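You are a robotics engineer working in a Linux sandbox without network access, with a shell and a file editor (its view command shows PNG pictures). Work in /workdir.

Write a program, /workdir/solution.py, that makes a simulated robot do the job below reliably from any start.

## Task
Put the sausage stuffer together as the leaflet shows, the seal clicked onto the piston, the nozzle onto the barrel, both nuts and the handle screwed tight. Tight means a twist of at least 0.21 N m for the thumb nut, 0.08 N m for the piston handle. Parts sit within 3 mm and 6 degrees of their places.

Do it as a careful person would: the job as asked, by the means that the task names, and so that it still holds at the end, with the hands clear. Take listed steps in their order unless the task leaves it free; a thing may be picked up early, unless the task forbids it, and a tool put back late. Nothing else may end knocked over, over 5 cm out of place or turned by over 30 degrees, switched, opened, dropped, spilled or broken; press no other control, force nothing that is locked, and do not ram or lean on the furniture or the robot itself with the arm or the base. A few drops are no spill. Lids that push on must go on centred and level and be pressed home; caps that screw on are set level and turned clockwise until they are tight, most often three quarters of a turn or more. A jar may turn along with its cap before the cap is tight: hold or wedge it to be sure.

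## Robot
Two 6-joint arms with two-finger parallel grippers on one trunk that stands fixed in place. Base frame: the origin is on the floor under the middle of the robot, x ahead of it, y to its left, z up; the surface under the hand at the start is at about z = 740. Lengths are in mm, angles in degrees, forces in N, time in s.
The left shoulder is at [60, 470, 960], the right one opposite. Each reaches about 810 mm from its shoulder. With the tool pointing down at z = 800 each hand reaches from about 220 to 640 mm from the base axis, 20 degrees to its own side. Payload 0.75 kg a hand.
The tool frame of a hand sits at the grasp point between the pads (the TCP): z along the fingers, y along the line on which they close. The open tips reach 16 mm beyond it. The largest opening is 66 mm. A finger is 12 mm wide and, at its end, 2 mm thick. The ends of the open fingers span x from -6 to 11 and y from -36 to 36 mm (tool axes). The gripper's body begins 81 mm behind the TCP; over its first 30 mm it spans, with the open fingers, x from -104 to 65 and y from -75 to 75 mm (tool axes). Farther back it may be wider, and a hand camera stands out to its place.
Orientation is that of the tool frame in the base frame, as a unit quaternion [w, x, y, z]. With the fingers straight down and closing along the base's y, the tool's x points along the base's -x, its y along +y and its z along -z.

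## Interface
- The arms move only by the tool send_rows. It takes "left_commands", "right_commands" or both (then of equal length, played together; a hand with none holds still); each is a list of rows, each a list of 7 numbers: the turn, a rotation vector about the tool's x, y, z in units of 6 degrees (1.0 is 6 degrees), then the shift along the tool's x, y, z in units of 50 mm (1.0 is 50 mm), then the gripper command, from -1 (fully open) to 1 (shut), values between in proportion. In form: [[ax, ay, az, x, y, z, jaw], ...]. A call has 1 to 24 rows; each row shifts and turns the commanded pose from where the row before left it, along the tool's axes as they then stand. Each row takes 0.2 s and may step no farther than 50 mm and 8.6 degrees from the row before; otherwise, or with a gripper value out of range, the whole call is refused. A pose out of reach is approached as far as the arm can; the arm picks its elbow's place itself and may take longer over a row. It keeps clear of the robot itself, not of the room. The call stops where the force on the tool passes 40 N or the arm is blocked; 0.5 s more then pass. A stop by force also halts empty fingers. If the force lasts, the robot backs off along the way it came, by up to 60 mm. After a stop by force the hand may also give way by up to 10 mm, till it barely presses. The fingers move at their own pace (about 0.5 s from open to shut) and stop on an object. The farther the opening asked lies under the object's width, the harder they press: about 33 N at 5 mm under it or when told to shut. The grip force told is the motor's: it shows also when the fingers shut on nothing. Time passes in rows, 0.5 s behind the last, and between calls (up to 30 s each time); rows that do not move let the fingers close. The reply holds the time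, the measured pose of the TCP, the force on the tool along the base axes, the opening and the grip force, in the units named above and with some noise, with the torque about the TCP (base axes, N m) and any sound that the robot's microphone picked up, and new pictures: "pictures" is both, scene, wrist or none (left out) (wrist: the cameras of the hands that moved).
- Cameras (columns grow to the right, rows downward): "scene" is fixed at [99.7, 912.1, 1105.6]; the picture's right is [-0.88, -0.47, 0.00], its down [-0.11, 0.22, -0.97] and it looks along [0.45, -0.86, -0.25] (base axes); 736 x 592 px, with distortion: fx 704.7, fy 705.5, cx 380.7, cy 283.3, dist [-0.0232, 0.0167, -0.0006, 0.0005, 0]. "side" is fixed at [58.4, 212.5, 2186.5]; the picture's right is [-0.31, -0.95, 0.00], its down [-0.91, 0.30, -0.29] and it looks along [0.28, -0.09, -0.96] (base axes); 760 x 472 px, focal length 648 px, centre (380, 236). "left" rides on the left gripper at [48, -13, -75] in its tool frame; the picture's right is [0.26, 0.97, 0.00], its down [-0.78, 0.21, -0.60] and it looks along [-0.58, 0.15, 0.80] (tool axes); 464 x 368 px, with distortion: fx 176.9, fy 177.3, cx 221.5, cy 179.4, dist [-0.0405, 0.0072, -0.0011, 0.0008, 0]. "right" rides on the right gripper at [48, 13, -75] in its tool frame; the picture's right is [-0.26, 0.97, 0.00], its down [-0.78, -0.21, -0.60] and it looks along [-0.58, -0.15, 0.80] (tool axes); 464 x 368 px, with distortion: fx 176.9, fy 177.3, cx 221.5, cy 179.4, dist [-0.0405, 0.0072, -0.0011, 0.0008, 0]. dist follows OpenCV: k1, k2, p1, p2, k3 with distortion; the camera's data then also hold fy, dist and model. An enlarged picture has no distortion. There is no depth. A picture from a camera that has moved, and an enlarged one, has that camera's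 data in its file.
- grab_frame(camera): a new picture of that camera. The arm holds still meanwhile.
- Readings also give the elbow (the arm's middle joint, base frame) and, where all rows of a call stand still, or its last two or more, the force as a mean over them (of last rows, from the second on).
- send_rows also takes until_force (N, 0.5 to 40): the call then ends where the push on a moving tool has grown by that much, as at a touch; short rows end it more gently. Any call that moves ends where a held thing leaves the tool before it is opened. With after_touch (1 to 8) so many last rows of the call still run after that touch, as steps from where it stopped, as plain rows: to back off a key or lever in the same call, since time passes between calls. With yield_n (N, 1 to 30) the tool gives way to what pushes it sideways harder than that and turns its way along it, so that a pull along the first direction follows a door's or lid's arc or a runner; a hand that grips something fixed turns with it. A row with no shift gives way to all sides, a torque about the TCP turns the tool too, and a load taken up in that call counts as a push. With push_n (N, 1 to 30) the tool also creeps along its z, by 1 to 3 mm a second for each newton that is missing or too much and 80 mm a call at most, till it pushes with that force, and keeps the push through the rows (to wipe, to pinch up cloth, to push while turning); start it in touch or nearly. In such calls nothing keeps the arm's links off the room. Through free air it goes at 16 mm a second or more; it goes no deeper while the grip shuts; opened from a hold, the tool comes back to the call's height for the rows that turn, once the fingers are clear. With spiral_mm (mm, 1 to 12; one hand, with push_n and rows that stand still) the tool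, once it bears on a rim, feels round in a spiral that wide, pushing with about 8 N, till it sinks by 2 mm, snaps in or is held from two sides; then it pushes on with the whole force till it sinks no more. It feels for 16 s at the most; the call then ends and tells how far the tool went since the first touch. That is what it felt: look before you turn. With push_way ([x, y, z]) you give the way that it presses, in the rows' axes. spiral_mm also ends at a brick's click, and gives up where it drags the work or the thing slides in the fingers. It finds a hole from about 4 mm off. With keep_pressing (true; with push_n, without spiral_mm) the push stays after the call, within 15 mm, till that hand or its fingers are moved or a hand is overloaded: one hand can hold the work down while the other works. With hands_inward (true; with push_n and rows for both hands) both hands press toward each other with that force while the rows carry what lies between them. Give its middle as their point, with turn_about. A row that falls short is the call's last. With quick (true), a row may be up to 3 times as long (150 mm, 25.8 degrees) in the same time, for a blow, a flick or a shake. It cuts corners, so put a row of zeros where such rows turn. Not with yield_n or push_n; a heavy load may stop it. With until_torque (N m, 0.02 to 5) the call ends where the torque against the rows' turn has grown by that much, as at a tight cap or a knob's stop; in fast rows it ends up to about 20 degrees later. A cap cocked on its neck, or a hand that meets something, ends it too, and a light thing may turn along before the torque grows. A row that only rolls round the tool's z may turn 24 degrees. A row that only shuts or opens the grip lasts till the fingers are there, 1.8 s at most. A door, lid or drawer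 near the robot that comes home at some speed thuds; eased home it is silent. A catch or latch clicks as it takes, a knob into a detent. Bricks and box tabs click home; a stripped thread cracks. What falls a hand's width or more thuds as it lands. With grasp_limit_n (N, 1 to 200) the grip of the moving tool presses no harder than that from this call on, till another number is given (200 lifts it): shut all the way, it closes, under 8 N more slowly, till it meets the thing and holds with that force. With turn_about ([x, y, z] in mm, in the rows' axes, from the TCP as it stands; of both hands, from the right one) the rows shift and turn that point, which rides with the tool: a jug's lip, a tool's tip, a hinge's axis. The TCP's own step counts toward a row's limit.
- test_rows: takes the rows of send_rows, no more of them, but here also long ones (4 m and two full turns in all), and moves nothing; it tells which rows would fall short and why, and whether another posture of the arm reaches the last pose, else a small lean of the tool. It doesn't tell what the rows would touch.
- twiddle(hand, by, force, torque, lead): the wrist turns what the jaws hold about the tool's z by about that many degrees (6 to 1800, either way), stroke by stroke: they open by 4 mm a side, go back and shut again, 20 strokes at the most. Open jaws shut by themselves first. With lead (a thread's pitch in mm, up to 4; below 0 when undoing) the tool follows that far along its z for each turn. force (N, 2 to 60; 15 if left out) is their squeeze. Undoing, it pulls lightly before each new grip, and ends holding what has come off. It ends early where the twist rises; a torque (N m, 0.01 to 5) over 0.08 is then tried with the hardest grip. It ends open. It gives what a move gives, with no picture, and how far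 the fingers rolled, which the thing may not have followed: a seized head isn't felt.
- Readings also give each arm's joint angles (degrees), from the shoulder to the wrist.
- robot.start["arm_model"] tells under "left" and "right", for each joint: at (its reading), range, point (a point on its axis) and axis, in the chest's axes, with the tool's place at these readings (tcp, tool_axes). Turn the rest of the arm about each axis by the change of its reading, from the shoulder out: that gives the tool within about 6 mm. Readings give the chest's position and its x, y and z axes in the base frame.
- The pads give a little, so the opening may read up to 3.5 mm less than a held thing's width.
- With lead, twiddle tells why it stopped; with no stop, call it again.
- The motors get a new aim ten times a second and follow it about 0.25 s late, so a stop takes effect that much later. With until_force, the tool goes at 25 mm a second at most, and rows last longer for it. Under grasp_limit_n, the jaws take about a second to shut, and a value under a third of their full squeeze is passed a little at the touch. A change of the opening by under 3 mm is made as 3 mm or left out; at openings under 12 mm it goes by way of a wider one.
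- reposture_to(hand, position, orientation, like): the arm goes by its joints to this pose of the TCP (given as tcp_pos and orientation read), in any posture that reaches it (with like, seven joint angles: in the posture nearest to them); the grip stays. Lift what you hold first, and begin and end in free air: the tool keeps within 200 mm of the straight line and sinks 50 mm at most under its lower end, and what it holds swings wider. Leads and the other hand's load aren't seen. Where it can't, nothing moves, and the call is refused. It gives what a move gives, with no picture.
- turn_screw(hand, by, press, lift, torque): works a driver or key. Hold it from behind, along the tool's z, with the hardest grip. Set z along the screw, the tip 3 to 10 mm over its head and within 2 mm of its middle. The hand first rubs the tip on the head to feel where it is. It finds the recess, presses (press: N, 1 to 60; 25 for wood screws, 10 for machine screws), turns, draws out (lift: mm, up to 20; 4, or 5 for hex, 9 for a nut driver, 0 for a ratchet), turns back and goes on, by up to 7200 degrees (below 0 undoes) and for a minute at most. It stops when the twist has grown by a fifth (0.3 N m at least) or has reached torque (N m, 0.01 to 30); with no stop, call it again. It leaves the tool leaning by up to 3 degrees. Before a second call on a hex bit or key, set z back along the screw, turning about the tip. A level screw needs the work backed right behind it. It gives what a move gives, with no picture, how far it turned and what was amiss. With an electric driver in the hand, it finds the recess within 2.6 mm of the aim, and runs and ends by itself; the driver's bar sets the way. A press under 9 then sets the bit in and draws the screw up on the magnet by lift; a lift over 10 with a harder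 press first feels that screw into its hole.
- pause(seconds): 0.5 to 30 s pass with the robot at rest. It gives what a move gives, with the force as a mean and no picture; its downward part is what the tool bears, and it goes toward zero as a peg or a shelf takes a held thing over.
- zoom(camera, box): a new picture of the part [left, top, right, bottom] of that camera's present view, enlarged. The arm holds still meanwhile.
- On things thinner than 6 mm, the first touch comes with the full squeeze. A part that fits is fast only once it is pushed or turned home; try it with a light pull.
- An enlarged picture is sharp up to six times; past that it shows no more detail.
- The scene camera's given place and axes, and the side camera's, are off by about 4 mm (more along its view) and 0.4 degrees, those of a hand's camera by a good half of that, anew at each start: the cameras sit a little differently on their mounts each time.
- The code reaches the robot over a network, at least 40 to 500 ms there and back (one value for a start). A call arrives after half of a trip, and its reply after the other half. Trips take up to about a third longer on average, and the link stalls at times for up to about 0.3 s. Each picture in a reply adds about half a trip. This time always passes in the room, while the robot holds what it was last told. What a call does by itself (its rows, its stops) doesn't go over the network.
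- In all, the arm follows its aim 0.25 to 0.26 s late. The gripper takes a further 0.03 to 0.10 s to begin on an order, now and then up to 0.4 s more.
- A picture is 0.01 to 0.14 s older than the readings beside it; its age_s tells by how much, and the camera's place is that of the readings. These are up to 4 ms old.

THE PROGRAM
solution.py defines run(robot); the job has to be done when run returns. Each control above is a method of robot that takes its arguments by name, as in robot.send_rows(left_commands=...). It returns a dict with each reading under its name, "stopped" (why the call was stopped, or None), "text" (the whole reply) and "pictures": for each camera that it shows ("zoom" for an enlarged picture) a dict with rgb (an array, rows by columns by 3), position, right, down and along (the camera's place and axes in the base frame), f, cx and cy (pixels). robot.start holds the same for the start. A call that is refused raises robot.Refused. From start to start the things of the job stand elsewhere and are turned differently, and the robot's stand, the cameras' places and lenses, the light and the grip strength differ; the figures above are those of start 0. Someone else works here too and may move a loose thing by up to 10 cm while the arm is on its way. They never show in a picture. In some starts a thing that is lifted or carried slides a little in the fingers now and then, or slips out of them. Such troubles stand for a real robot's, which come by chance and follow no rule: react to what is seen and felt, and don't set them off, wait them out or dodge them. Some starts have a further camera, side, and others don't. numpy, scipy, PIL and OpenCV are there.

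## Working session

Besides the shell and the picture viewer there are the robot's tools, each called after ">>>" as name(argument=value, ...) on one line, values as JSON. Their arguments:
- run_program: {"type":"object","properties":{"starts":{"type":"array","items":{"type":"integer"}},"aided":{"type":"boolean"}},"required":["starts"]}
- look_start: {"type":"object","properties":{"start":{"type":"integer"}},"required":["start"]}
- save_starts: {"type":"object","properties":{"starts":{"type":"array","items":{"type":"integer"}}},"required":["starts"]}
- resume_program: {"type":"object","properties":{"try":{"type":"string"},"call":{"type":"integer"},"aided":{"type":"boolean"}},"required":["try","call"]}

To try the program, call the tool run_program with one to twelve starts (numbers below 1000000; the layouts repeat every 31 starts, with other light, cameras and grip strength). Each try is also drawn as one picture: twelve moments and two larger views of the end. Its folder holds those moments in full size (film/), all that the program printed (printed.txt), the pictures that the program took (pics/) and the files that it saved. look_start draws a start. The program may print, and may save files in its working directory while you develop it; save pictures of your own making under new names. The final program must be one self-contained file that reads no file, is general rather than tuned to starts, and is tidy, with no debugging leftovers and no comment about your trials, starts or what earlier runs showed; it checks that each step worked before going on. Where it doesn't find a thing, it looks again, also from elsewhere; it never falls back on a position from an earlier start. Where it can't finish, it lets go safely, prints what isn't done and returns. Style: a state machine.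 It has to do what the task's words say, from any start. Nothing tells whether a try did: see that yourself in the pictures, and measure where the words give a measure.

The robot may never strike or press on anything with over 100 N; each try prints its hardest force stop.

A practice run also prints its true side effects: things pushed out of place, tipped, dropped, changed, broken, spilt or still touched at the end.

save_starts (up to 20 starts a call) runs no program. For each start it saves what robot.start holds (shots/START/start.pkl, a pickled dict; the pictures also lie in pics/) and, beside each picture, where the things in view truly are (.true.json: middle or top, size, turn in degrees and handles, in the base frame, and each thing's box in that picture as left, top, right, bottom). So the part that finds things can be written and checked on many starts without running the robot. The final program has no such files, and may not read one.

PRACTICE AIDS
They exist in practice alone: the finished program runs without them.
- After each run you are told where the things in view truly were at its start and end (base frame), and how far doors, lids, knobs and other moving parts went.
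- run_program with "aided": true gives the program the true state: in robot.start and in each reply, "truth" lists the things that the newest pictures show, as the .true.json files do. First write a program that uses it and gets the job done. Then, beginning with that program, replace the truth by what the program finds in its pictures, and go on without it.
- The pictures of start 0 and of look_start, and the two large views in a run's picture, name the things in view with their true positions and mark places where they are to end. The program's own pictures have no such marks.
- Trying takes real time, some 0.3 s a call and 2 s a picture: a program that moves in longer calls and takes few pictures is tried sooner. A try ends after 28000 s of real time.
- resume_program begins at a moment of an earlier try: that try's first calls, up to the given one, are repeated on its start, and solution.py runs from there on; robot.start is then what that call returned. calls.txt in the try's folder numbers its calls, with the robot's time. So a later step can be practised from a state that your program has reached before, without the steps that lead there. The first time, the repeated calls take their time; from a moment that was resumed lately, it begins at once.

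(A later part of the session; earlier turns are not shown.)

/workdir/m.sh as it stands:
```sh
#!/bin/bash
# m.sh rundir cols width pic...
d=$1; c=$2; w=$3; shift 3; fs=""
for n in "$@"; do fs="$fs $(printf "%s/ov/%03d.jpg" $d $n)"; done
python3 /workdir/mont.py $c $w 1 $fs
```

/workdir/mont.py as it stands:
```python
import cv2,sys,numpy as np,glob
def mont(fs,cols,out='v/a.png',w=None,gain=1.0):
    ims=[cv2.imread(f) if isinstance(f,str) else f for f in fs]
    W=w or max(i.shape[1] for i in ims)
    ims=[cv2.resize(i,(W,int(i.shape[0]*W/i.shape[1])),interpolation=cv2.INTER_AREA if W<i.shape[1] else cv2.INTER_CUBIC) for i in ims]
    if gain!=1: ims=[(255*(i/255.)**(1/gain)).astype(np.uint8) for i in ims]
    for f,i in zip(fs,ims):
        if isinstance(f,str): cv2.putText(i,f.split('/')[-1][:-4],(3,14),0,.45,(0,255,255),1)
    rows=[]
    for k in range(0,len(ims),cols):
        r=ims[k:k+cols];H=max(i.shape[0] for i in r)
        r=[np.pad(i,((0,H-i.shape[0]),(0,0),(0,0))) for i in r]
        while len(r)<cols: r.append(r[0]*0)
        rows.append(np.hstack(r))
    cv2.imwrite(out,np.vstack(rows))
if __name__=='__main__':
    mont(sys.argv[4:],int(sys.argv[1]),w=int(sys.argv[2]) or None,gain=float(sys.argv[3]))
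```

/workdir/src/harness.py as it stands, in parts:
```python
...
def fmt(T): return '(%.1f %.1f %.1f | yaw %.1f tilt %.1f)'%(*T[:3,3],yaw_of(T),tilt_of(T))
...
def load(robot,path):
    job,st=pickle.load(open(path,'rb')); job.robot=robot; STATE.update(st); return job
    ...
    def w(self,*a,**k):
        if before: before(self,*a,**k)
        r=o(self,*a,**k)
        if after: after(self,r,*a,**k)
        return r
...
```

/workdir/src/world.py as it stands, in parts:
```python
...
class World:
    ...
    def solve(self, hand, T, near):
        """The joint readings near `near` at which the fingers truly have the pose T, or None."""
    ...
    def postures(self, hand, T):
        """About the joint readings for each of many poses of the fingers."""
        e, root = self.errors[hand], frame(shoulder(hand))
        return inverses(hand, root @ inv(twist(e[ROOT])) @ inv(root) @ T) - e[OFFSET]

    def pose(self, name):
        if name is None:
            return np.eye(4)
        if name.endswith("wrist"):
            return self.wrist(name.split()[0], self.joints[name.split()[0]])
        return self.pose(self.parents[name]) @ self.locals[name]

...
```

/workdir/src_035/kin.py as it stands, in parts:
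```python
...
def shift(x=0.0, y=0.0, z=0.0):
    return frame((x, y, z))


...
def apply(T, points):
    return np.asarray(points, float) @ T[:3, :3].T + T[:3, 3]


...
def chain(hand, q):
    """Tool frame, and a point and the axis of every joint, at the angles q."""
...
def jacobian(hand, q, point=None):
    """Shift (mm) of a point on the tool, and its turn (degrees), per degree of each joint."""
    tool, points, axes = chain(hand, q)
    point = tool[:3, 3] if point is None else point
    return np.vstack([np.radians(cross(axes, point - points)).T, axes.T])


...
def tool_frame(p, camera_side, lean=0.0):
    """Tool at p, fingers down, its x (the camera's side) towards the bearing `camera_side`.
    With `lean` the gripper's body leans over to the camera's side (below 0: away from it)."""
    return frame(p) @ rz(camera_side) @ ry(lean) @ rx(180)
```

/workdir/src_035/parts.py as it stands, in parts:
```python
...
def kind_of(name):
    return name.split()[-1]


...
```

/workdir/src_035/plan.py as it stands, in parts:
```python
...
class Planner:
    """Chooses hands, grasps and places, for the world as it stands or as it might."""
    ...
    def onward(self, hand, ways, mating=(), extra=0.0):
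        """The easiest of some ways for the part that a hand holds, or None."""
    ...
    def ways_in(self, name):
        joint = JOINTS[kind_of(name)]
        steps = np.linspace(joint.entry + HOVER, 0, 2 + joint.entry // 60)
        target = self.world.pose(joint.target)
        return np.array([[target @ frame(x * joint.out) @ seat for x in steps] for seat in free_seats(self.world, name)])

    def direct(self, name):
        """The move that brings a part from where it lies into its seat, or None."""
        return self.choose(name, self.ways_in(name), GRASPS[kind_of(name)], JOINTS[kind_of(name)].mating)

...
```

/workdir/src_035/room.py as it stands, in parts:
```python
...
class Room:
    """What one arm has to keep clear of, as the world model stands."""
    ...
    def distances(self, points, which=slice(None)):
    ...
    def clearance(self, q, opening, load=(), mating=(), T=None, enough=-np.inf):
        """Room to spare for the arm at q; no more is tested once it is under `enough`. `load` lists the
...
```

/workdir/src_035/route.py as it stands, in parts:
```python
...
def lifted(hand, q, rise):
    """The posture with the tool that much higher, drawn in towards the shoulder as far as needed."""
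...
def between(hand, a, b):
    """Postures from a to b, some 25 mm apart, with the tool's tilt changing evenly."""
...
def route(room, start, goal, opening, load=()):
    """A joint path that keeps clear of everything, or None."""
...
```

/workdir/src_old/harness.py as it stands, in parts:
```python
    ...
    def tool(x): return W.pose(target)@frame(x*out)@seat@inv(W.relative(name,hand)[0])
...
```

```bash
cd /workdir && cat > t18.py <<'E'
import sys; sys.path.insert(0,'/workdir/src')
import os; os.makedirs('/tmp/off',exist_ok=True); os.chdir('/tmp/off')
from harness import *
def why(room,q,opening,load=()):
    T=room.world.tool(room.hand,q); f=FINGER_POINTS+[0,opening/2,0]; j=chain(room.hand,q)[1]
    out=[]
    sets=[('fing',apply(T,np.r_[f,f*[1,-1,1]]),0),('body',apply(T,BODY_POINTS[room.hand]),2),('arm',np.r_[np.linspace(j[2],j[3],9),np.linspace(j[3],apply(T,(0,0,-150)),3)],40)]+[(n,apply(T@l,PART_POINTS[kind_of(n)]),0) for n,l in load]
    for n,p,m in sets:
        d=room.distances(p).min(1)-m+1000*np.isin(room.names,[a for a,_ in load]); out.append('%s:%s %.0f'%(n,room.names[d.argmin()],d.min()))
    return ' '.join(out)
def show(job,hand,goal,opening=None):
    W=job.world; a=job.arms[hand]; room=Room(W,hand); q=W.solve(hand,goal,W.postures(hand,goal)); opening=max(opening or 0,a.opening)
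    print(hand,fmt(a.pose),np.round(a.q),why(room,a.q,opening,a.load)); print(' ->',fmt(goal),np.round(q),why(room,q,opening,a.load))
    for r in (40,90,150):
        for q0 in (a.q,q):
            h=lifted(hand,q0,r); print('  lift',r,None if h is None else (np.round(h),np.round([room.clearance(x,opening,a.load) for x in between(hand,q0,h)])))
    print('route',route(room,a.q,q,opening,a.load) is not None)
def ld(p): return pickle.load(open('/workdir/runs/'+p+'.pkl','rb'))[0]
home=lambda hand: tool_frame((310, 420 * SIDE[hand], 1070), 180 - 12 * SIDE[hand])
if __name__=='__main__':
    j=ld('038_start2/state_68'); m=Planner(j.world).direct('barrel'); show(j,'left',j.world.pose('barrel')@m.grasp.pose@shift(z=-110),26)
    j=ld('038_start2/state_158'); m=Planner(j.world).direct('seal'); show(j,'right',j.world.pose('seal')@m.grasp.pose@shift(z=-110),26);show(j,'right',j.world.pose('seal')@m.grasp.pose@shift(z=-45),26)
    j=ld('038_start4/state_51'); show(j,'right',home('right'))
    j=ld('038_start4/state_232'); P=Planner(j.world); w=P.onward('left',P.ways_in('nozzle'),['base','barrel']); show(j,'left',w[0]@inv(j.world.locals['nozzle']))
E
python3 t18.py
```

```text
left (342.4 23.8 856.8 | yaw -96.9 tilt 130.4) [ 45.  30. 103.  73.  39.  68.] fing:base 9 body:base 39 arm:base 82
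 -> (428.9 407.7 950.7 | yaw 133.8 tilt 165.0) [  5.  -1. 113.   9.  56. -48.] fing:barrel 78 body:clutter 101 arm:clutter 161
  lift 40 (array([ 45.,  25., 102.,  67.,  41.,  76.]), array([9., 8.]))
  lift 40 (array([  5.,  -3., 108.,   9.,  64., -46.]), array([38., 38.]))
  lift 90 (array([ 45.,  20., 100.,  59.,  45.,  87.]), array([ 9.,  9., 13., 24.]))
  lift 90 (array([  5.,  -5., 101.,   8.,  73., -45.]), array([38., 38., 38., 38.]))
  lift 150 (array([45., 15., 94., 51., 50., 98.]), array([ 8., 12., 24., 38., 38.]))
  lift 150 (array([  5.,  -5.,  89.,   8.,  85., -43.]), array([38., 38., 38., 38., 38., 38., 38.]))
route False
right (308.8 -420.3 1074.1 | yaw -167.4 tilt 179.2) [ 10. -20. 108.   5.  91.   4.] fing:piston 151 body:robot 176 arm:robot 216
 -> (446.4 -375.7 843.3 | yaw 112.3 tilt 135.7) [-6. 33. 98. 45. 77. 50.] fing:piston 3 body:piston -4 arm:clutter 39
  lift 40 (array([ 10., -19., 100.,   5.,  99.,   5.]), array([38., 38., 38.]))
  lift 40 (array([-6., 28., 97., 44., 81., 54.]), array([-4.,  1.]))
  lift 90 (array([ 10., -17.,  88.,   5., 108.,   6.]), array([38., 38., 38., 38., 38., 38.]))
  lift 90 (array([-6., 24., 94., 44., 86., 59.]), array([-3.,  4.,  8., 21.]))
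  lift 150 (array([ 10., -12.,  71.,   5., 120.,   7.]), array([38., 38., 38., 38., 38., 38., 38., 38., 38., 38.]))
  lift 150 (array([-6., 19., 88., 44., 94., 66.]), array([-4., 10., 22., 32., 38.]))
route True
right (308.8 -420.3 1074.1 | yaw -167.4 tilt 179.2) [ 10. -20. 108.   5.  91.   4.] fing:piston 151 body:robot 176 arm:robot 216
 -> (429.5 -333.6 796.7 | yaw 112.3 tilt 135.7) [ -0.  37. 103.  50.  68.  47.] fing:seal 25 body:piston 6 arm:piston 23
  lift 40 (array([ 10., -19., 100.,   5.,  99.,   5.]), array([38., 38., 38.]))
  lift 40 (array([ -0.,  31., 103.,  48.,  71.,  51.]), array([6., 6.]))
  lift 90 (array([ 10., -17.,  88.,   5., 108.,   6.]), array([38., 38., 38., 38., 38., 38.]))
  lift 90 (array([ -0.,  25., 101.,  47.,  76.,  56.]), array([ 5.,  5.,  5., 17.]))
  lift 150 (array([ 10., -12.,  71.,   5., 120.,   7.]), array([38., 38., 38., 38., 38., 38., 38., 38., 38., 38.]))
  lift 150 (array([-0., 19., 98., 45., 83., 63.]), array([ 4.,  3.,  7., 21., 38., 38.]))
route False
right (424.9 -60.4 854.3 | yaw -45.4 tilt 128.7) [ 63.  60.  44. -48.  97. -65.] fing:base 8 body:base 38 arm:base 83
 -> (310.0 -420.0 1070.0 | yaw -168.0 tilt 180.0) [ 11. -18. 107.   1.  94.  -0.] fing:robot 167 body:robot 175 arm:robot 218
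  lift 40 (array([ 63.,  57.,  43., -48., 100., -69.]), array([8., 8.]))
  lift 40 (array([ 11., -18.,  99.,   1., 101.,  -0.]), array([38., 38., 38.]))
  lift 90 (array([ 63.,  55.,  37., -49., 105., -75.]), array([ 5., 22.]))
  lift 90 (array([ 11., -15.,  87.,   1., 111.,  -0.]), array([38., 38., 38., 38., 38., 38.]))
  lift 150 (array([ 64.,  47.,  41., -50., 108., -78.]), array([ 8., 11., 21., 38., 38.]))
  lift 150 None
route False
left (248.3 -78.3 898.4 | yaw -154.4 tilt 179.2) [71. 53. 37.  0. 89. 96.] fing:robot 70 body:base 101 arm:barrel 164 nozzle:barrel 50
 -> (247.3 -77.2 785.8 | yaw -154.4 tilt 179.2) [71. 58. 48.  0. 73. 96.] fing:handle 12 body:barrel 14 arm:barrel 78 nozzle:robot 8
  lift 40 (array([71., 45., 44.,  0., 90., 96.]), array([38., 38., 38.]))
  lift 40 (array([71., 55., 47.,  0., 78., 96.]), array([9., 9.]))
  lift 90 (array([71., 39., 45.,  0., 95., 96.]), array([38., 38., 38., 38., 38.]))
  lift 90 (array([71., 53., 42.,  0., 85., 96.]), array([ 9., 11., 31.]))
  lift 150 (array([ 71.,  36.,  39.,   0., 104.,  96.]), array([38., 38., 38., 38., 38., 38.]))
  lift 150 (array([71., 45., 45.,  0., 90., 96.]), array([ 8., 10., 30., 38., 38.]))
route False
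```

```bash
cd /workdir && awk '/call 167/,/TROUBLE/' runs/038_start2/log.txt | cut -c1-300 | tail -14
```

```text
SAVED 167 at call 167
STATE SEAL clock 258 real 452
 REACH seal right cost 3.1 lean 44 (385.1 -312.4 744.1 | yaw 2.1 tilt 0.4) to (401.4 -454.8 761.1 | yaw -36.1 tilt 0.2) call 167
  pic 105 right f=587: seal 0.96 n559 s1.2 w11 0.2 -2.9 -0.0 -0.5 0.1 -0.3
  pic 106 right f=447: seal 0.90 n478 s0.6 w3 0.1 0.1 0.6 -0.0 -0.0 -0.0
  pic 107 right f=506: seal 0.87 n579 s0.8 w2 -0.0 0.3 0.2 0.0 -0.0 -0.0
  gripped tool (414.2 -296.0 764.4 | yaw -67.5 tilt 136.3) open 6.9 F [0.7 1.4 0.3] M [-0.03  0.07  0.08] call 177
  pic 108 right f=344: seal 0.83 n372 s2.2 w10 2.2 -4.5 1.4 -1.5 -0.9 5.1
  pic 109 right f=345: seal 0.79 n373 s0.6 w4 -0.0 0.0 0.3 0.7 0.4 0.0
  pic 110 scene f=1544: piston 0.74 n779 s1.6 w6 -2.9 -3.7 2.4 -0.1 0.1 0.6
  pic 111 right f=347: seal 0.79 n372 s0.3 w4 0.1 -0.0 0.0 -0.3 -0.3 -0.1
  pic 112 scene f=2465: piston REJECT 0.32 n292 s1.1 w3 -2.6 -2.6 2.2 -0.0 0.0 0.1; piston REJECT 0.47 n286 s2.3 w13 -5.4 -5.3 1.9 -0.0 -0.1 3.1; seal 0.84 n553 s2.8 w6 -0.5 1.4 -0.3 -1.0 1.1 0.0
  pic 113 right f=294: piston REJECT 0.27 n28 s0.4 w2 -0.2 -0.2 0.3 -0.0 0.0 0.0; piston REJECT 0.31 n28 s0.4 w8 -0.8 -0.7 0.2 0.0 -0.0 -0.1; seal 0.83 n318 s1.0 w1 0.0 0.1 -0.6 0.1 -0.0 0.1
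TROUBLE SEAL Trouble("the seal and the piston can't be seen together") call 187
```

```bash
cd /workdir && ./m.sh runs/038_start2 3 640 107 108 109 110 112 113
```

```text
(no output)
```

View /workdir/v/a.png

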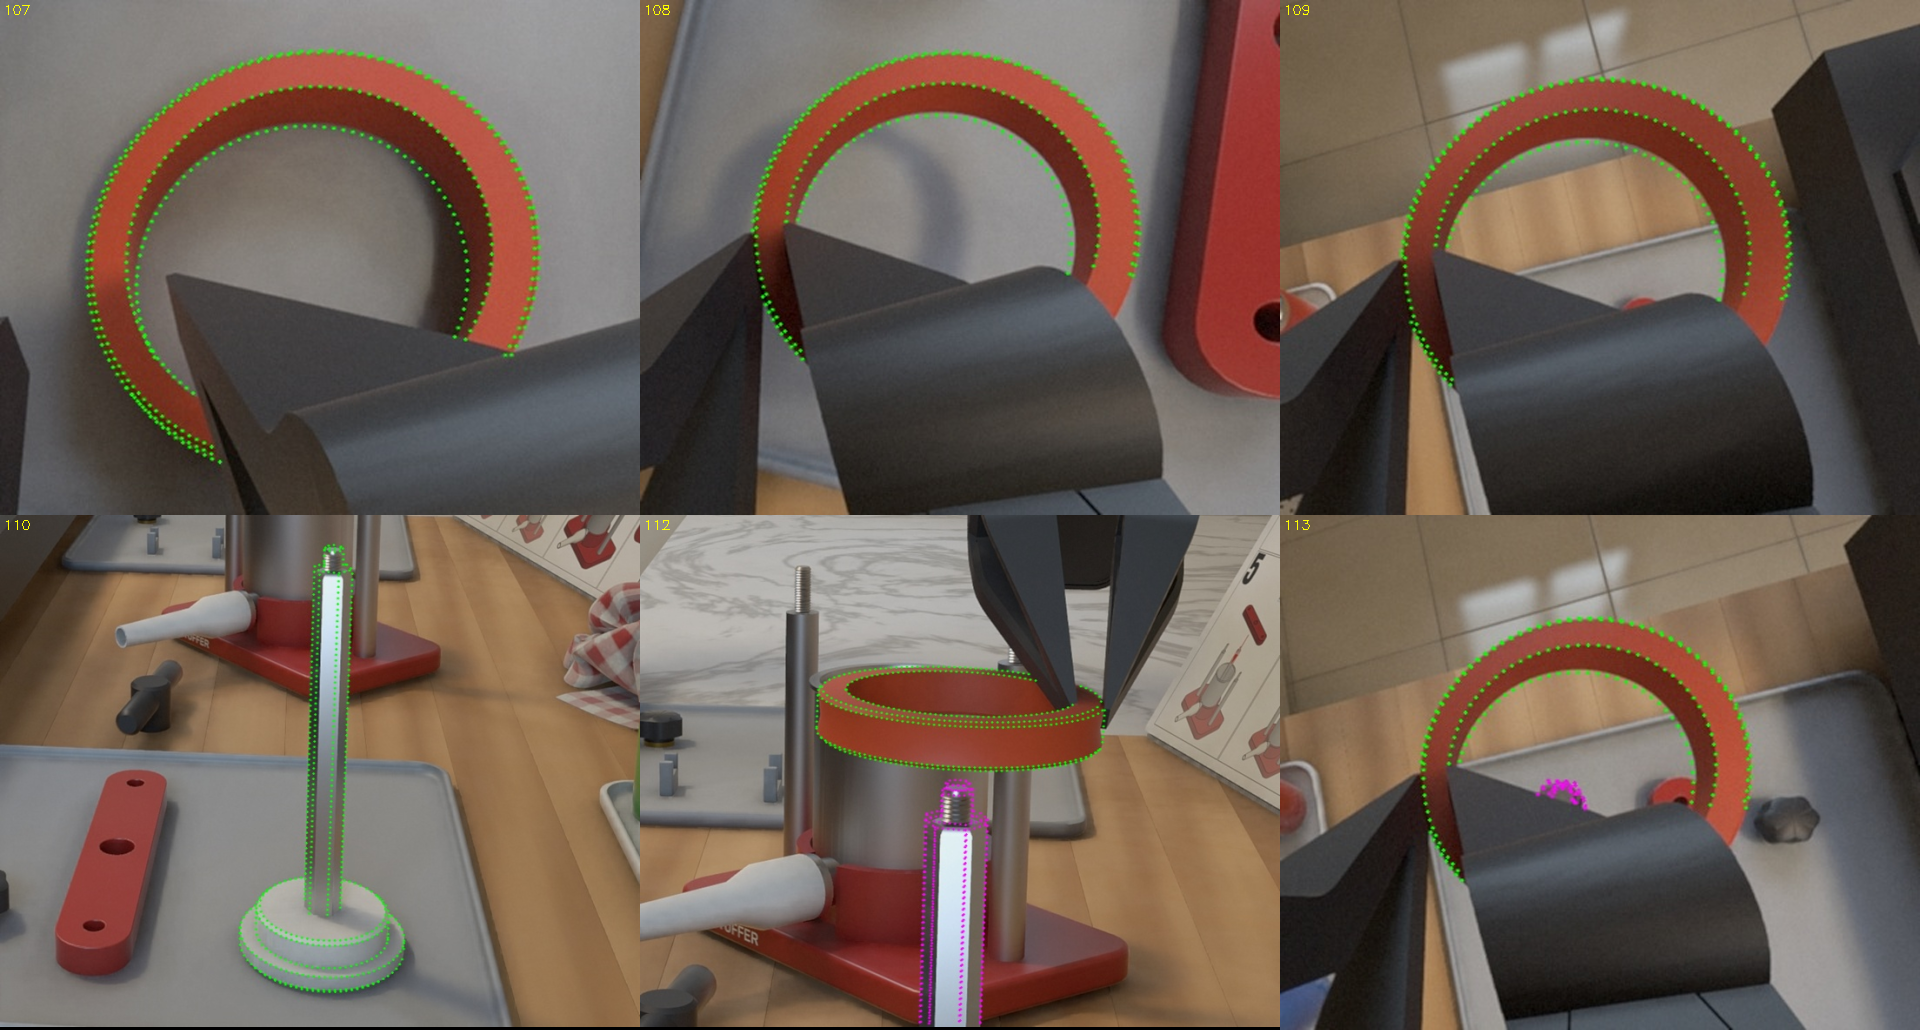

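```bash
cd /workdir && for s in 0 1; do awk '/STATE NUT/,/STATE HANDLE/' runs/038_start$s/log.txt | grep -E 'roll [0-9] |False|regrip h (-|0\.0)' | awk '{printf "%s ", ($1=="roll")? $2"/"$5":"$7 : "\n"$0"\n"}' | cut -c1-200; done; head -c 900 shots/0/*scene*.true.json 2>/dev/null || ls shots/0
```

```text
299/11:-0.32 
  regrip h -0.4 wound -66 open 26.9 (0.2 74.8 163.6 | yaw 56.0 tilt 0.5) off [-0.5 -0.6 21.8] call 426
 6/62:0.55 2/59:0.59 301/-19:-0.28 
  regrip h 0.0 wound -75 open 26.9 (-0.6 -75.1 164.0 | yaw 45.9 tilt 0.4) off [-0.2  0.2 21.5] call 542
 6/-70:0.41 2/-67:0.43 2/-65:0.47 2/-63:0.50 
300/60:-0.28 
  regrip h 0.0 wound -119 open 26.9 (-0.1 75.1 164.0 | yaw 47.1 tilt 0.1) off [-0.1 -0.6 23.2] call 407
 6/114:0.40 2/112:0.40 2/110:0.47 2/107:0.51 301/-16:-0.25 
  regrip h -0.4 wound -76 open 26.9 (-0.0 -75.1 163.6 | yaw 109.7 tilt 0.0) off [-0.2 -0.2 22.1] call 516
 6/-72:0.37 2/-69:0.37 2/-67:0.45 2/-65:0.45 
pics
start.pkl
```

```bash
cd /workdir && cat > t19.py <<'E'
import sys,glob; sys.path.insert(0,'/workdir/src')
import os; os.chdir('/tmp/off')
from harness import *
D=[]
for d in sys.argv[1:]:
    f=max(glob.glob('/workdir/runs/%s/state_*.pkl'%d),key=lambda p:int(p.split('_')[-1][:-4]))
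    D+=pickle.load(open(f,'rb'))[1]['wrench']
for hand in SIDE:
    X=[(l,-(np.degrees(J[:3].T)@F/1000+J[3:].T@M)) for h,q,l,F,M in D if h==hand for J in [jacobian(h,q)]]
    L=np.radians([x[0] for x in X]); T=np.array([x[1] for x in X]); print(hand,len(X))
    for j in range(6):
        m=abs(L[:,j])>np.radians(0.9 if j!=1 else 0.8)
        if m.sum()>3: print(j,m.sum(),'K %.0f'%((L[m,j]@T[m,j])/(L[m,j]@L[m,j])),'all %.0f'%np.polyfit(L[:,j],T[:,j],1)[0])
E
python3 t19.py 038_start0 038_start1 038_start2 038_start4
```

```text
left 175
0 20 K 72 all 71
1 21 K 76 all 60
2 5 K -16 all 17
3 17 K 42 all 39
4 4 K 21 all 22
5 7 K -1 all -1
right 235
1 27 K 164 all 114
2 11 K 100 all 56
3 8 K 53 all 46
4 7 K 84 all 51
5 6 K -3 all -0
```

```bash
cd /workdir && wc -l src/*.py && cat src/kin.py src/shapes.py src/parts.py
```

```text
   200 src/arm.py
    66 src/dev.py
   162 src/drag.py
   161 src/find.py
   213 src/fitting.py
   155 src/hands.py
   149 src/harness.py
   367 src/job.py
   205 src/kin.py
   115 src/parts.py
    49 src/parts0.py
   244 src/plan.py
   184 src/rig.py
   153 src/room.py
    93 src/route.py
   209 src/see.py
   123 src/see0.py
   103 src/shapes.py
   214 src/world.py
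  3165 total
import copy
import math
from collections import Counter, namedtuple

import numpy as np
import cv2
from scipy.spatial.transform import Rotation

# ---------------------------------------------------------------- geometry

UP = np.array([0.0, 0.0, 1.0])


def unit(v):
    v = np.asarray(v, float)
    return v / np.linalg.norm(v, axis=-1, keepdims=True)


def cross(a, b):
    return a[..., [1, 2, 0]] * b[..., [2, 0, 1]] - a[..., [2, 0, 1]] * b[..., [1, 2, 0]]


def wrap(deg):
    return (deg + 180.0) % 360.0 - 180.0


def heading(deg):
    return np.array([np.cos(np.radians(deg)), np.sin(np.radians(deg)), 0.0])


def bearing(v):
    return float(np.degrees(np.arctan2(v[1], v[0])))


def turn(rotvec):
    """Rotation matrix of a rotation vector in degrees."""
    return cv2.Rodrigues(np.radians(np.asarray(rotvec, float)))[0]


def rotvec(R):
    v = np.array([R[2, 1] - R[1, 2], R[0, 2] - R[2, 0], R[1, 0] - R[0, 1]]) / 2
    sine, cosine = np.linalg.norm(v), (np.trace(R[:3, :3]) - 1) / 2
    if cosine < -0.99:
        return Rotation.from_matrix(R[:3, :3]).as_rotvec(degrees=True)
    return v * np.degrees(np.arctan2(sine, cosine) / max(sine, 1e-12))


def frame(p=(0, 0, 0), R=None):
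    T = np.eye(4)
    T[:3, 3] = p
    if R is not None:
        T[:3, :3] = R[:3, :3]
    return T


def shift(x=0.0, y=0.0, z=0.0):
    return frame((x, y, z))


def rx(deg):
    c, s = math.cos(math.radians(deg)), math.sin(math.radians(deg))
    return np.array([[1, 0, 0, 0], [0, c, -s, 0], [0, s, c, 0], [0, 0, 0, 1.0]])


def ry(deg):
    c, s = math.cos(math.radians(deg)), math.sin(math.radians(deg))
    return np.array([[c, 0, s, 0], [0, 1, 0, 0], [-s, 0, c, 0], [0, 0, 0, 1.0]])


def rz(deg):
    c, s = math.cos(math.radians(deg)), math.sin(math.radians(deg))
    return np.array([[c, -s, 0, 0], [s, c, 0, 0], [0, 0, 1, 0], [0, 0, 0, 1.0]])


def inv(T):
    return frame(-T[:3, :3].T @ T[:3, 3], T[:3, :3].T)


def apply(T, points):
    return np.asarray(points, float) @ T[:3, :3].T + T[:3, 3]


def blend(A, B, s):
    R = A[:3, :3] @ turn(s * rotvec(A[:3, :3].T @ B[:3, :3]))
    return frame((1 - s) * A[:3, 3] + s * B[:3, 3], R)


def gap(A, B):
    """Distance (mm) and angle (degrees) between two frames."""
    return (float(np.linalg.norm(A[:3, 3] - B[:3, 3])),
            float(np.linalg.norm(rotvec(A[:3, :3].T @ B[:3, :3]))))


def twist(d):
    """Frame of a small shift (mm) and turn (degrees)."""
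    return frame(d[:3], turn(d[3:]))


def untwist(T):
    return np.r_[T[:3, 3], rotvec(T)]


def carry(L):
    """Matrix that takes a small twist of a frame to that of the frame L fixed in it."""
    Rt, A = L[:3, :3].T, np.zeros((6, 6))
    A[:3, :3] = A[3:, 3:] = Rt
    A[:3, 3:] = Rt @ np.radians(cross(np.eye(3), L[:3, 3])).T
    return A


def about(point, R):
    """The rotation R about a point."""
    return frame(point) @ frame(R=R) @ frame(-np.asarray(point, float))


def swing(a, b):
    """The smallest rotation that takes the direction a to b."""
    axis = cross(unit(a), unit(b))
    sine = np.linalg.norm(axis)
    return turn(axis / max(sine, 1e-9) * np.degrees(np.arctan2(sine, unit(a) @ unit(b))))


def yaw_of(T):
    return bearing(T[:3, 0])


def tilt_of(T):
    return float(np.degrees(np.arccos(np.clip(T[2, 2], -1, 1))))


# -------------------------------------------------------------- kinematics

SIDE = {"left": 1.0, "right": -1.0}
OTHER = {"left": "right", "right": "left"}
UPPER_ARM = np.array([59.55, 0.0, 300.0])
FOREARM = 300.0
WRIST_TO_TCP = 199.7
JOINT_LOW = np.array([-175.0, -104.0, 2.0, -175.0, -105.0, -175.0])
JOINT_HIGH = np.array([175.0, 70.0, 178.0, 175.0, 126.0, 175.0])


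def shoulder(hand):
    return np.array([60.0, 470.0 * SIDE[hand], 960.0])


def chain(hand, q):
    """Tool frame, and a point and the axis of every joint, at the angles q."""
    s = -SIDE[hand]
    waist = frame(shoulder(hand)) @ rz(s * q[0])
    elbow = waist @ ry(q[1]) @ frame(UPPER_ARM) @ ry(q[2] - 90)
    wrist = elbow @ shift(FOREARM) @ rx(s * q[3]) @ ry(q[4])
    tool = wrist @ rx(s * q[5]) @ shift(WRIST_TO_TCP) @ ry(90)
    points = [waist[:3, 3]] * 2 + [elbow[:3, 3]] + [wrist[:3, 3]] * 3
    axes = [s * UP, waist[:3, 1], waist[:3, 1], s * elbow[:3, 0], wrist[:3, 1], s * wrist[:3, 0]]
    return tool, np.array(points), np.array(axes)


def forward(hand, q):
    return chain(hand, q)[0]


def jacobian(hand, q, point=None):
    """Shift (mm) of a point on the tool, and its turn (degrees), per degree of each joint."""
    tool, points, axes = chain(hand, q)
    point = tool[:3, 3] if point is None else point
    return np.vstack([np.radians(cross(axes, point - points)).T, axes.T])


def inverses(hand, T):
    """Elbow-up joint angles for an array of tool frames; not a number where out of reach."""
    w = T[..., :3, 3] - WRIST_TO_TCP * T[..., :3, 2] - shoulder(hand)
    a, d = np.linalg.norm(UPPER_ARM), np.linalg.norm(w, axis=-1)
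    d = np.where((d > 60) & (d < a + FOREARM - 0.5), d, np.nan)
    crank = math.atan2(UPPER_ARM[0], UPPER_ARM[2])
    waist = np.arctan2(w[..., 1], w[..., 0])
    upper = np.arccos(w[..., 2] / d) - np.arccos((a * a + d * d - FOREARM ** 2) / (2 * a * d)) - crank
    elbow = np.arccos((d * d - a * a - FOREARM ** 2) / (2 * a * FOREARM)) + crank
    x, y, z = T[..., 0, :3], T[..., 1, :3], T[..., 2, :3]
    c, s, dip = np.cos(waist)[..., None], np.sin(waist)[..., None], (upper + elbow)[..., None]
    outward, across = c * x + s * y, c * y - s * x
    along, normal = np.sin(dip) * outward + np.cos(dip) * z, np.sin(dip) * z - np.cos(dip) * outward
    roll, pitch = np.arctan2(across[..., 2], -normal[..., 2]), np.arccos(np.clip(along[..., 2], -1, 1))
    spin, sign = np.arctan2(along[..., 1], -along[..., 0]), -SIDE[hand]
    return np.degrees(np.stack([sign * waist, upper, elbow, sign * roll, pitch, sign * spin], -1))


def inverse(hand, T, near=None):
    """The joint angles for a tool frame (nearest to `near`), or None if it is out of reach."""
    q = inverses(hand, T)
    if np.isnan(q).any():
        return None
    if near is None:
        return q
    return min((q, flipped(q)), key=lambda c: abs(c[3] - near[3]) + abs(c[4] - near[4]))


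def flipped(q):
    """The other wrist posture with the same tool frame."""
    return np.array([*q[:3], wrap(q[3] + 180), -q[4], wrap(q[5] + 180)])


def tool_frame(p, camera_side, lean=0.0):
    """Tool at p, fingers down, its x (the camera's side) towards the bearing `camera_side`.
    With `lean` the gripper's body leans over to the camera's side (below 0: away from it)."""
    return frame(p) @ rz(camera_side) @ ry(lean) @ rx(180)
from kin import *

# ------------------------------------------------------------------ shapes

RED, BLACK, WHITE, STEEL, HIDDEN = range(5)


def revolve(profile, n=48, T=np.eye(4)):
    """Rings of a body of revolution about z; the profile (r, z) runs up its outside."""
    a = np.linspace(0, 2 * np.pi, n, endpoint=False)
    return np.array([apply(T, np.c_[r * np.cos(a), r * np.sin(a), np.full(n, z)]) for r, z in profile])


def extrude(levels, T=np.eye(4)):
    """Rings of a capped solid from (outline, z) pairs, lowest first; outlines run anticlockwise."""
    rings = [np.c_[np.asarray(o, float), np.full(len(o), z)] for o, z in levels]
    caps = [np.tile(r.mean(0), (len(r), 1)) for r in (rings[0], rings[-1])]
    return apply(T, np.array([caps[0], *rings, caps[1]]))


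def oblong(hx, hy, r, n=7):
    points = []
    for k, (sx, sy) in enumerate(((1, 1), (-1, 1), (-1, -1), (1, -1))):
        a = np.radians(90 * k + np.linspace(0, 90, n))
        points += list(np.c_[sx * (hx - r) + r * np.cos(a), sy * (hy - r) + r * np.sin(a)])
    return np.array(points)


def rectangle(x0, x1, y0, y1):
    return [(x1, y0), (x1, y1), (x0, y1), (x0, y0)]


def block(x0, x1, y0, y1, z0, z1, T=np.eye(4)):
    return extrude([(rectangle(x0, x1, y0, y1), z) for z in (z0, z1)], T)


class Mesh:
    """A solid made of lofted rings, with the edges that can show in a picture."""

    def __init__(self, *lofts):
        triangles, edges, colours, surface = [], [], [], []
        for rings, colour in lofts:
            a, d = rings[:-1], rings[1:]
            b, c = np.roll(a, -1, 1), np.roll(d, -1, 1)
            normal = np.cross(c - a, d - b)
            normal /= np.linalg.norm(normal, axis=-1, keepdims=True) + 1e-12
            for corners in ((a, b, c), (a, c, d)):
                triangles.append(np.stack(corners, 2).reshape(-1, 3, 3))
                colours.append(np.full(len(triangles[-1]), colour))
            closed = np.allclose(rings[0], rings[-1])
            rim = np.stack([a, b, normal, np.roll(normal, 1, 0)], 2)[0 if closed else 1:]
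            seam = np.stack([a, d, normal, np.roll(normal, 1, 1)], 2)
            if colour != HIDDEN:
                for group in (rim, seam):
                    edges.append(group.reshape(-1, 4, 3))
                    surface.append(np.full(len(edges[-1]), colour))
        triangles, colours = np.concatenate(triangles), np.concatenate(colours)
        normal = np.cross(triangles[:, 1] - triangles[:, 0], triangles[:, 2] - triangles[:, 0])
        keep = np.linalg.norm(normal, axis=1) > 1e-6
        self.triangles, self.normals, self.colours = triangles[keep], normal[keep], colours[keep]
        edges = np.concatenate(edges) if edges else np.zeros((0, 4, 3))
        surface = np.concatenate(surface) if surface else np.zeros(0, int)
        bend = np.einsum("ij,ij->i", edges[:, 2], edges[:, 3])
        keep = ((np.linalg.norm(edges[:, 1] - edges[:, 0], axis=1) > 1e-6) & (bend < 0.99999)
                & (np.linalg.norm(edges[:, 2:], axis=2).min(1) > 0.5))
        self.edges, self.edge_colours, self.sharp = edges[keep], surface[keep], bend[keep] < 0.8
        corners = self.triangles.reshape(-1, 3)
        self.low, self.high = corners.min(0), corners.max(0)
        self.middle = (self.low + self.high) / 2
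        self.radius = float(np.linalg.norm(corners - self.middle, axis=1).max())

    def outline(self, eye, spacing):
        """Points on the creases and contours seen from `eye`, `spacing` (an angle) apart:
        their places, tangents, outward directions, colours and whether they are contours."""
        a, b, n1, n2 = self.edges.transpose(1, 0, 2)
        view = eye - (a + b) / 2
        front1, front2 = np.einsum("ij,ij->i", n1, view) > 0, np.einsum("ij,ij->i", n2, view) > 0
        contour = front1 != front2
        shown = np.flatnonzero(contour | (self.sharp & front1))
        view = view[shown]
        span = np.linalg.norm(np.cross((b - a)[shown], view), axis=1) / np.einsum("ij,ij->i", view, view)
        span = np.minimum(span, 2.0)
        end = np.cumsum(span)
        at = np.arange(spacing / 2, end[-1] if len(end) else 0, spacing)
        k = np.searchsorted(end, at)
        i = shown[k]
        points = b[i] + (a[i] - b[i]) * ((end[k] - at) / span[k])[:, None]
        return points, unit(b[i] - a[i]), unit(n1[i] + n2[i] + 1e-9), self.edge_colours[i], contour[i]

    def hides(self, eye, points):
        """Which of the points lie behind this solid for the eye."""
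        rays = points - eye
        along = np.clip((rays @ (self.middle - eye)) / np.einsum("ij,ij->i", rays, rays), 0, 1)
        near = np.flatnonzero(np.linalg.norm(eye + along[:, None] * rays - self.middle, axis=1) < self.radius)
        hidden = np.zeros(len(points), bool)
        corners = self.triangles - eye
        corners = corners[np.einsum("ij,ij->i", self.normals, corners[:, 0]) < -1e-6]
        if len(near) and len(corners):
            M = np.linalg.inv(corners.transpose(0, 2, 1)).astype(np.float32)
            r = rays[near].T.astype(np.float32)
            u, v, w = M[:, 0] @ r, M[:, 1] @ r, M[:, 2] @ r
            hidden[near] = ((np.minimum(np.minimum(u, v), w) >= 0) & (u + v + w > 1)).any(0)
        return hidden
from shapes import *

# ------------------------------------------------------------------- parts

TABLE, TRAY_FLOOR = 740.0, 744.0
FEET, PLATE, CUP_FLOOR, CUP_TOP = 4.0, 18.0, 19.0, 52.0
POST_Y, POST_SHOULDER, STUD_TOP = 75.0, 150.0, 172.0
OUTLET_Z, COLLAR_X, SPIGOT_X, BARREL_TOP = 22.0, 55.0, 74.0, 110.0
FLANGE, HUB_TOP, ROD_TOP, PISTON_TOP = 8.0, 20.0, 175.0, 184.0
BRIDGE_THICKNESS, NUT_SEAT = 14.0, 164.0


def base_mesh():
    """Origin on the table under the cup; x out of the slot, y along the posts."""
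    section = ((40.8, PLATE), (40.8, CUP_TOP), (47.2, CUP_TOP), (47.2, PLATE))
    cup = np.array([[r * heading(a + s * (360 - 2 * a)) + z * UP
                     for r, z in section for a in [np.degrees(np.arcsin(11.9 / r))]]
                    for s in np.linspace(0, 1, 45)])
    cup = np.array([np.tile(cup[0].mean(0), (4, 1)), *cup, np.tile(cup[-1].mean(0), (4, 1))])
    edge = oblong(62.5, 100, 19.5)
    post = [(0, PLATE), (8, PLATE), (8, POST_SHOULDER), (3.9, POST_SHOULDER),
            (3.9, STUD_TOP - 1), (2.9, STUD_TOP), (0, STUD_TOP)]
    return Mesh((extrude([(edge, FEET), (edge, PLATE - 1), (oblong(61.5, 99, 18.5), PLATE)]), RED), (cup, RED),
                *[(revolve(post, 24, shift(y=y)), STEEL) for y in (POST_Y, -POST_Y)])


def barrel_mesh():
    """Origin in the middle of its bottom; x along the outlet."""
    body = [(0, 0), (40, 0), (40, 108), (42.5, 108), (42.5, BARREL_TOP), (37.9, BARREL_TOP), (37.9, 4), (0, 4)]
    outlet = [(11, 39), (11, 50), (14.5, 50), (14.5, COLLAR_X), (11, COLLAR_X), (11, SPIGOT_X - 1.2),
              (9.8, SPIGOT_X), (7.9, SPIGOT_X), (7.9, 40), (0, 40)]
    return Mesh((revolve(body), STEEL), (revolve(outlet, 24, shift(z=OUTLET_Z) @ ry(90)), STEEL))


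def nozzle_mesh():
    """Origin in the wide mouth; x towards the thin end."""
    wall = [(11.3, 0), (15, 0), (15, 26), (9.5, 40), (7.5, 100), (6.1, 100), (6.1, 40), (11.3, 26), (11.3, 0)]
    return Mesh((revolve(wall, 32, ry(90)), WHITE))


def piston_mesh():
    """Origin in the middle of its face; x towards a corner of the six-sided rod."""
    head = [(0, 0), (34, 0), (36, 2), (36, FLANGE), (29, FLANGE), (29, HUB_TOP - 1.5), (27.5, HUB_TOP), (0, HUB_TOP)]
    rod = [(0, HUB_TOP), (8, HUB_TOP), (8, ROD_TOP), (0, ROD_TOP)]
    stud = [(3.9, ROD_TOP), (3.9, PISTON_TOP - 1), (2.9, PISTON_TOP), (0, PISTON_TOP)]
    return Mesh((revolve(head), WHITE), (revolve(rod, 6), STEEL), (revolve(stud, 16), STEEL))


def seal_mesh():
    return Mesh((revolve([(29.3, 0), (35.5, 0), (36.5, 1), (36.5, 11), (35.5, 12), (29.3, 12), (29.3, 0)]), RED))


def bridge_mesh():
    """Origin under the middle hole; y along its length."""
    edge, top = oblong(17, 93, 16.5), BRIDGE_THICKNESS
    holes = [(revolve([(r + 0.01, top), (r, top), (r, top - 1)], 24, shift(y=y)), STEEL)
             for r, y in ((8.9, 0), (4.9, POST_Y), (4.9, -POST_Y))]
    return Mesh((extrude([(edge, 0), (edge, top)]), RED), *holes)


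def nut_mesh():
    """Origin under the thread; x towards one of the six lobes."""
    lobes = np.array([(15 + np.cos(np.radians(6 * a))) * heading(a)[:2] for a in np.arange(0, 360, 7.5)])
    return Mesh((revolve([(0, 0), (10, 0), (10, 7)], 24), STEEL),
                (extrude([(lobes, 7), (lobes, 18), (lobes / 2, 19.7)]), BLACK))


def handle_mesh():
    """Origin under the thread; x along the bar."""
    bar = [(0, -50), (6, -50), (8.5, -47.5), (8.5, 47.5), (6, 50), (0, 50)]
    return Mesh((revolve([(0, 0), (13, 0), (13, 28), (11, 30), (0, 30)], 32), BLACK),
                (revolve(bar, 24, shift(z=20) @ ry(90)), BLACK))


def tray_mesh():
    levels = [(0.5, 0), (0, 8), (1.5, 10), (3.5, 10), (5, 4)]
    return Mesh((extrude([(oblong(160 - d, 140 - d, 20 - d), z) for d, z in levels]), STEEL))


# Sections of a finger: z, least and greatest x, inner and outer y.
FINGER = np.array([(-76, -20.5, 20.5, 8.5, 27.5), (-57, -20.5, 20.5, 7.5, 27.5), (-55, -24.8, 24.9, 7.3, 27.5),
                   (-50, -28, 28.2, 7.2, 27.3), (-46.8, -27.3, 26.4, 6.65, 26.5), (-36.2, -23.1, 17.6, 5.5, 24.9),
                   (-28, -19.7, 16.2, 4.6, 21.8), (16, -1.7, 8.4, -0.3, 1.36)])
TIP_X, TIP_Z, WIDEST = 2.5, 16.0, 66.0


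def finger_mesh(side):
    def loft(sections):
        return extrude([(rectangle(x0, x1, *sorted((side * y0, side * y1))), z) for z, x0, x1, y0, y1 in sections])
    return Mesh((loft(FINGER[:-2]), HIDDEN), (loft(FINGER[-3:]), STEEL))


MESH = {"base": base_mesh(), "barrel": barrel_mesh(), "nozzle": nozzle_mesh(), "piston": piston_mesh(),
        "seal": seal_mesh(), "bridge": bridge_mesh(), "nut": nut_mesh(), "handle": handle_mesh(),
        "tray": tray_mesh()}
FINGER_MESH = {side: finger_mesh(side) for side in (1, -1)}


def gripper_mesh(hand):
    y = -12.6 * (1 if hand == "left" else -1)
    blocks = [block(-23, 23, -76, 76, -101, -76), block(-38, 25, -22, 22, -200, -101), block(25, 65, y - 12, y + 12, -100, -80),
              block(-23.5, 23.5, -24, 24, -14, 14, shift(-88, 0, -121) @ ry(27)), block(-72, -38, -22, 22, -140, -112)]
    return Mesh(*[(rings, HIDDEN) for rings in blocks])


GRIPPER_MESH = {hand: gripper_mesh(hand) for hand in SIDE}
LINK_MESH = Mesh((block(-28, 28, -28, 28, -30, 330), HIDDEN))


def kind_of(name):
    return name.split()[-1]


def fingers(opening):
    return [(FINGER_MESH[side], shift(y=side * opening / 2)) for side in (1, -1)]
```

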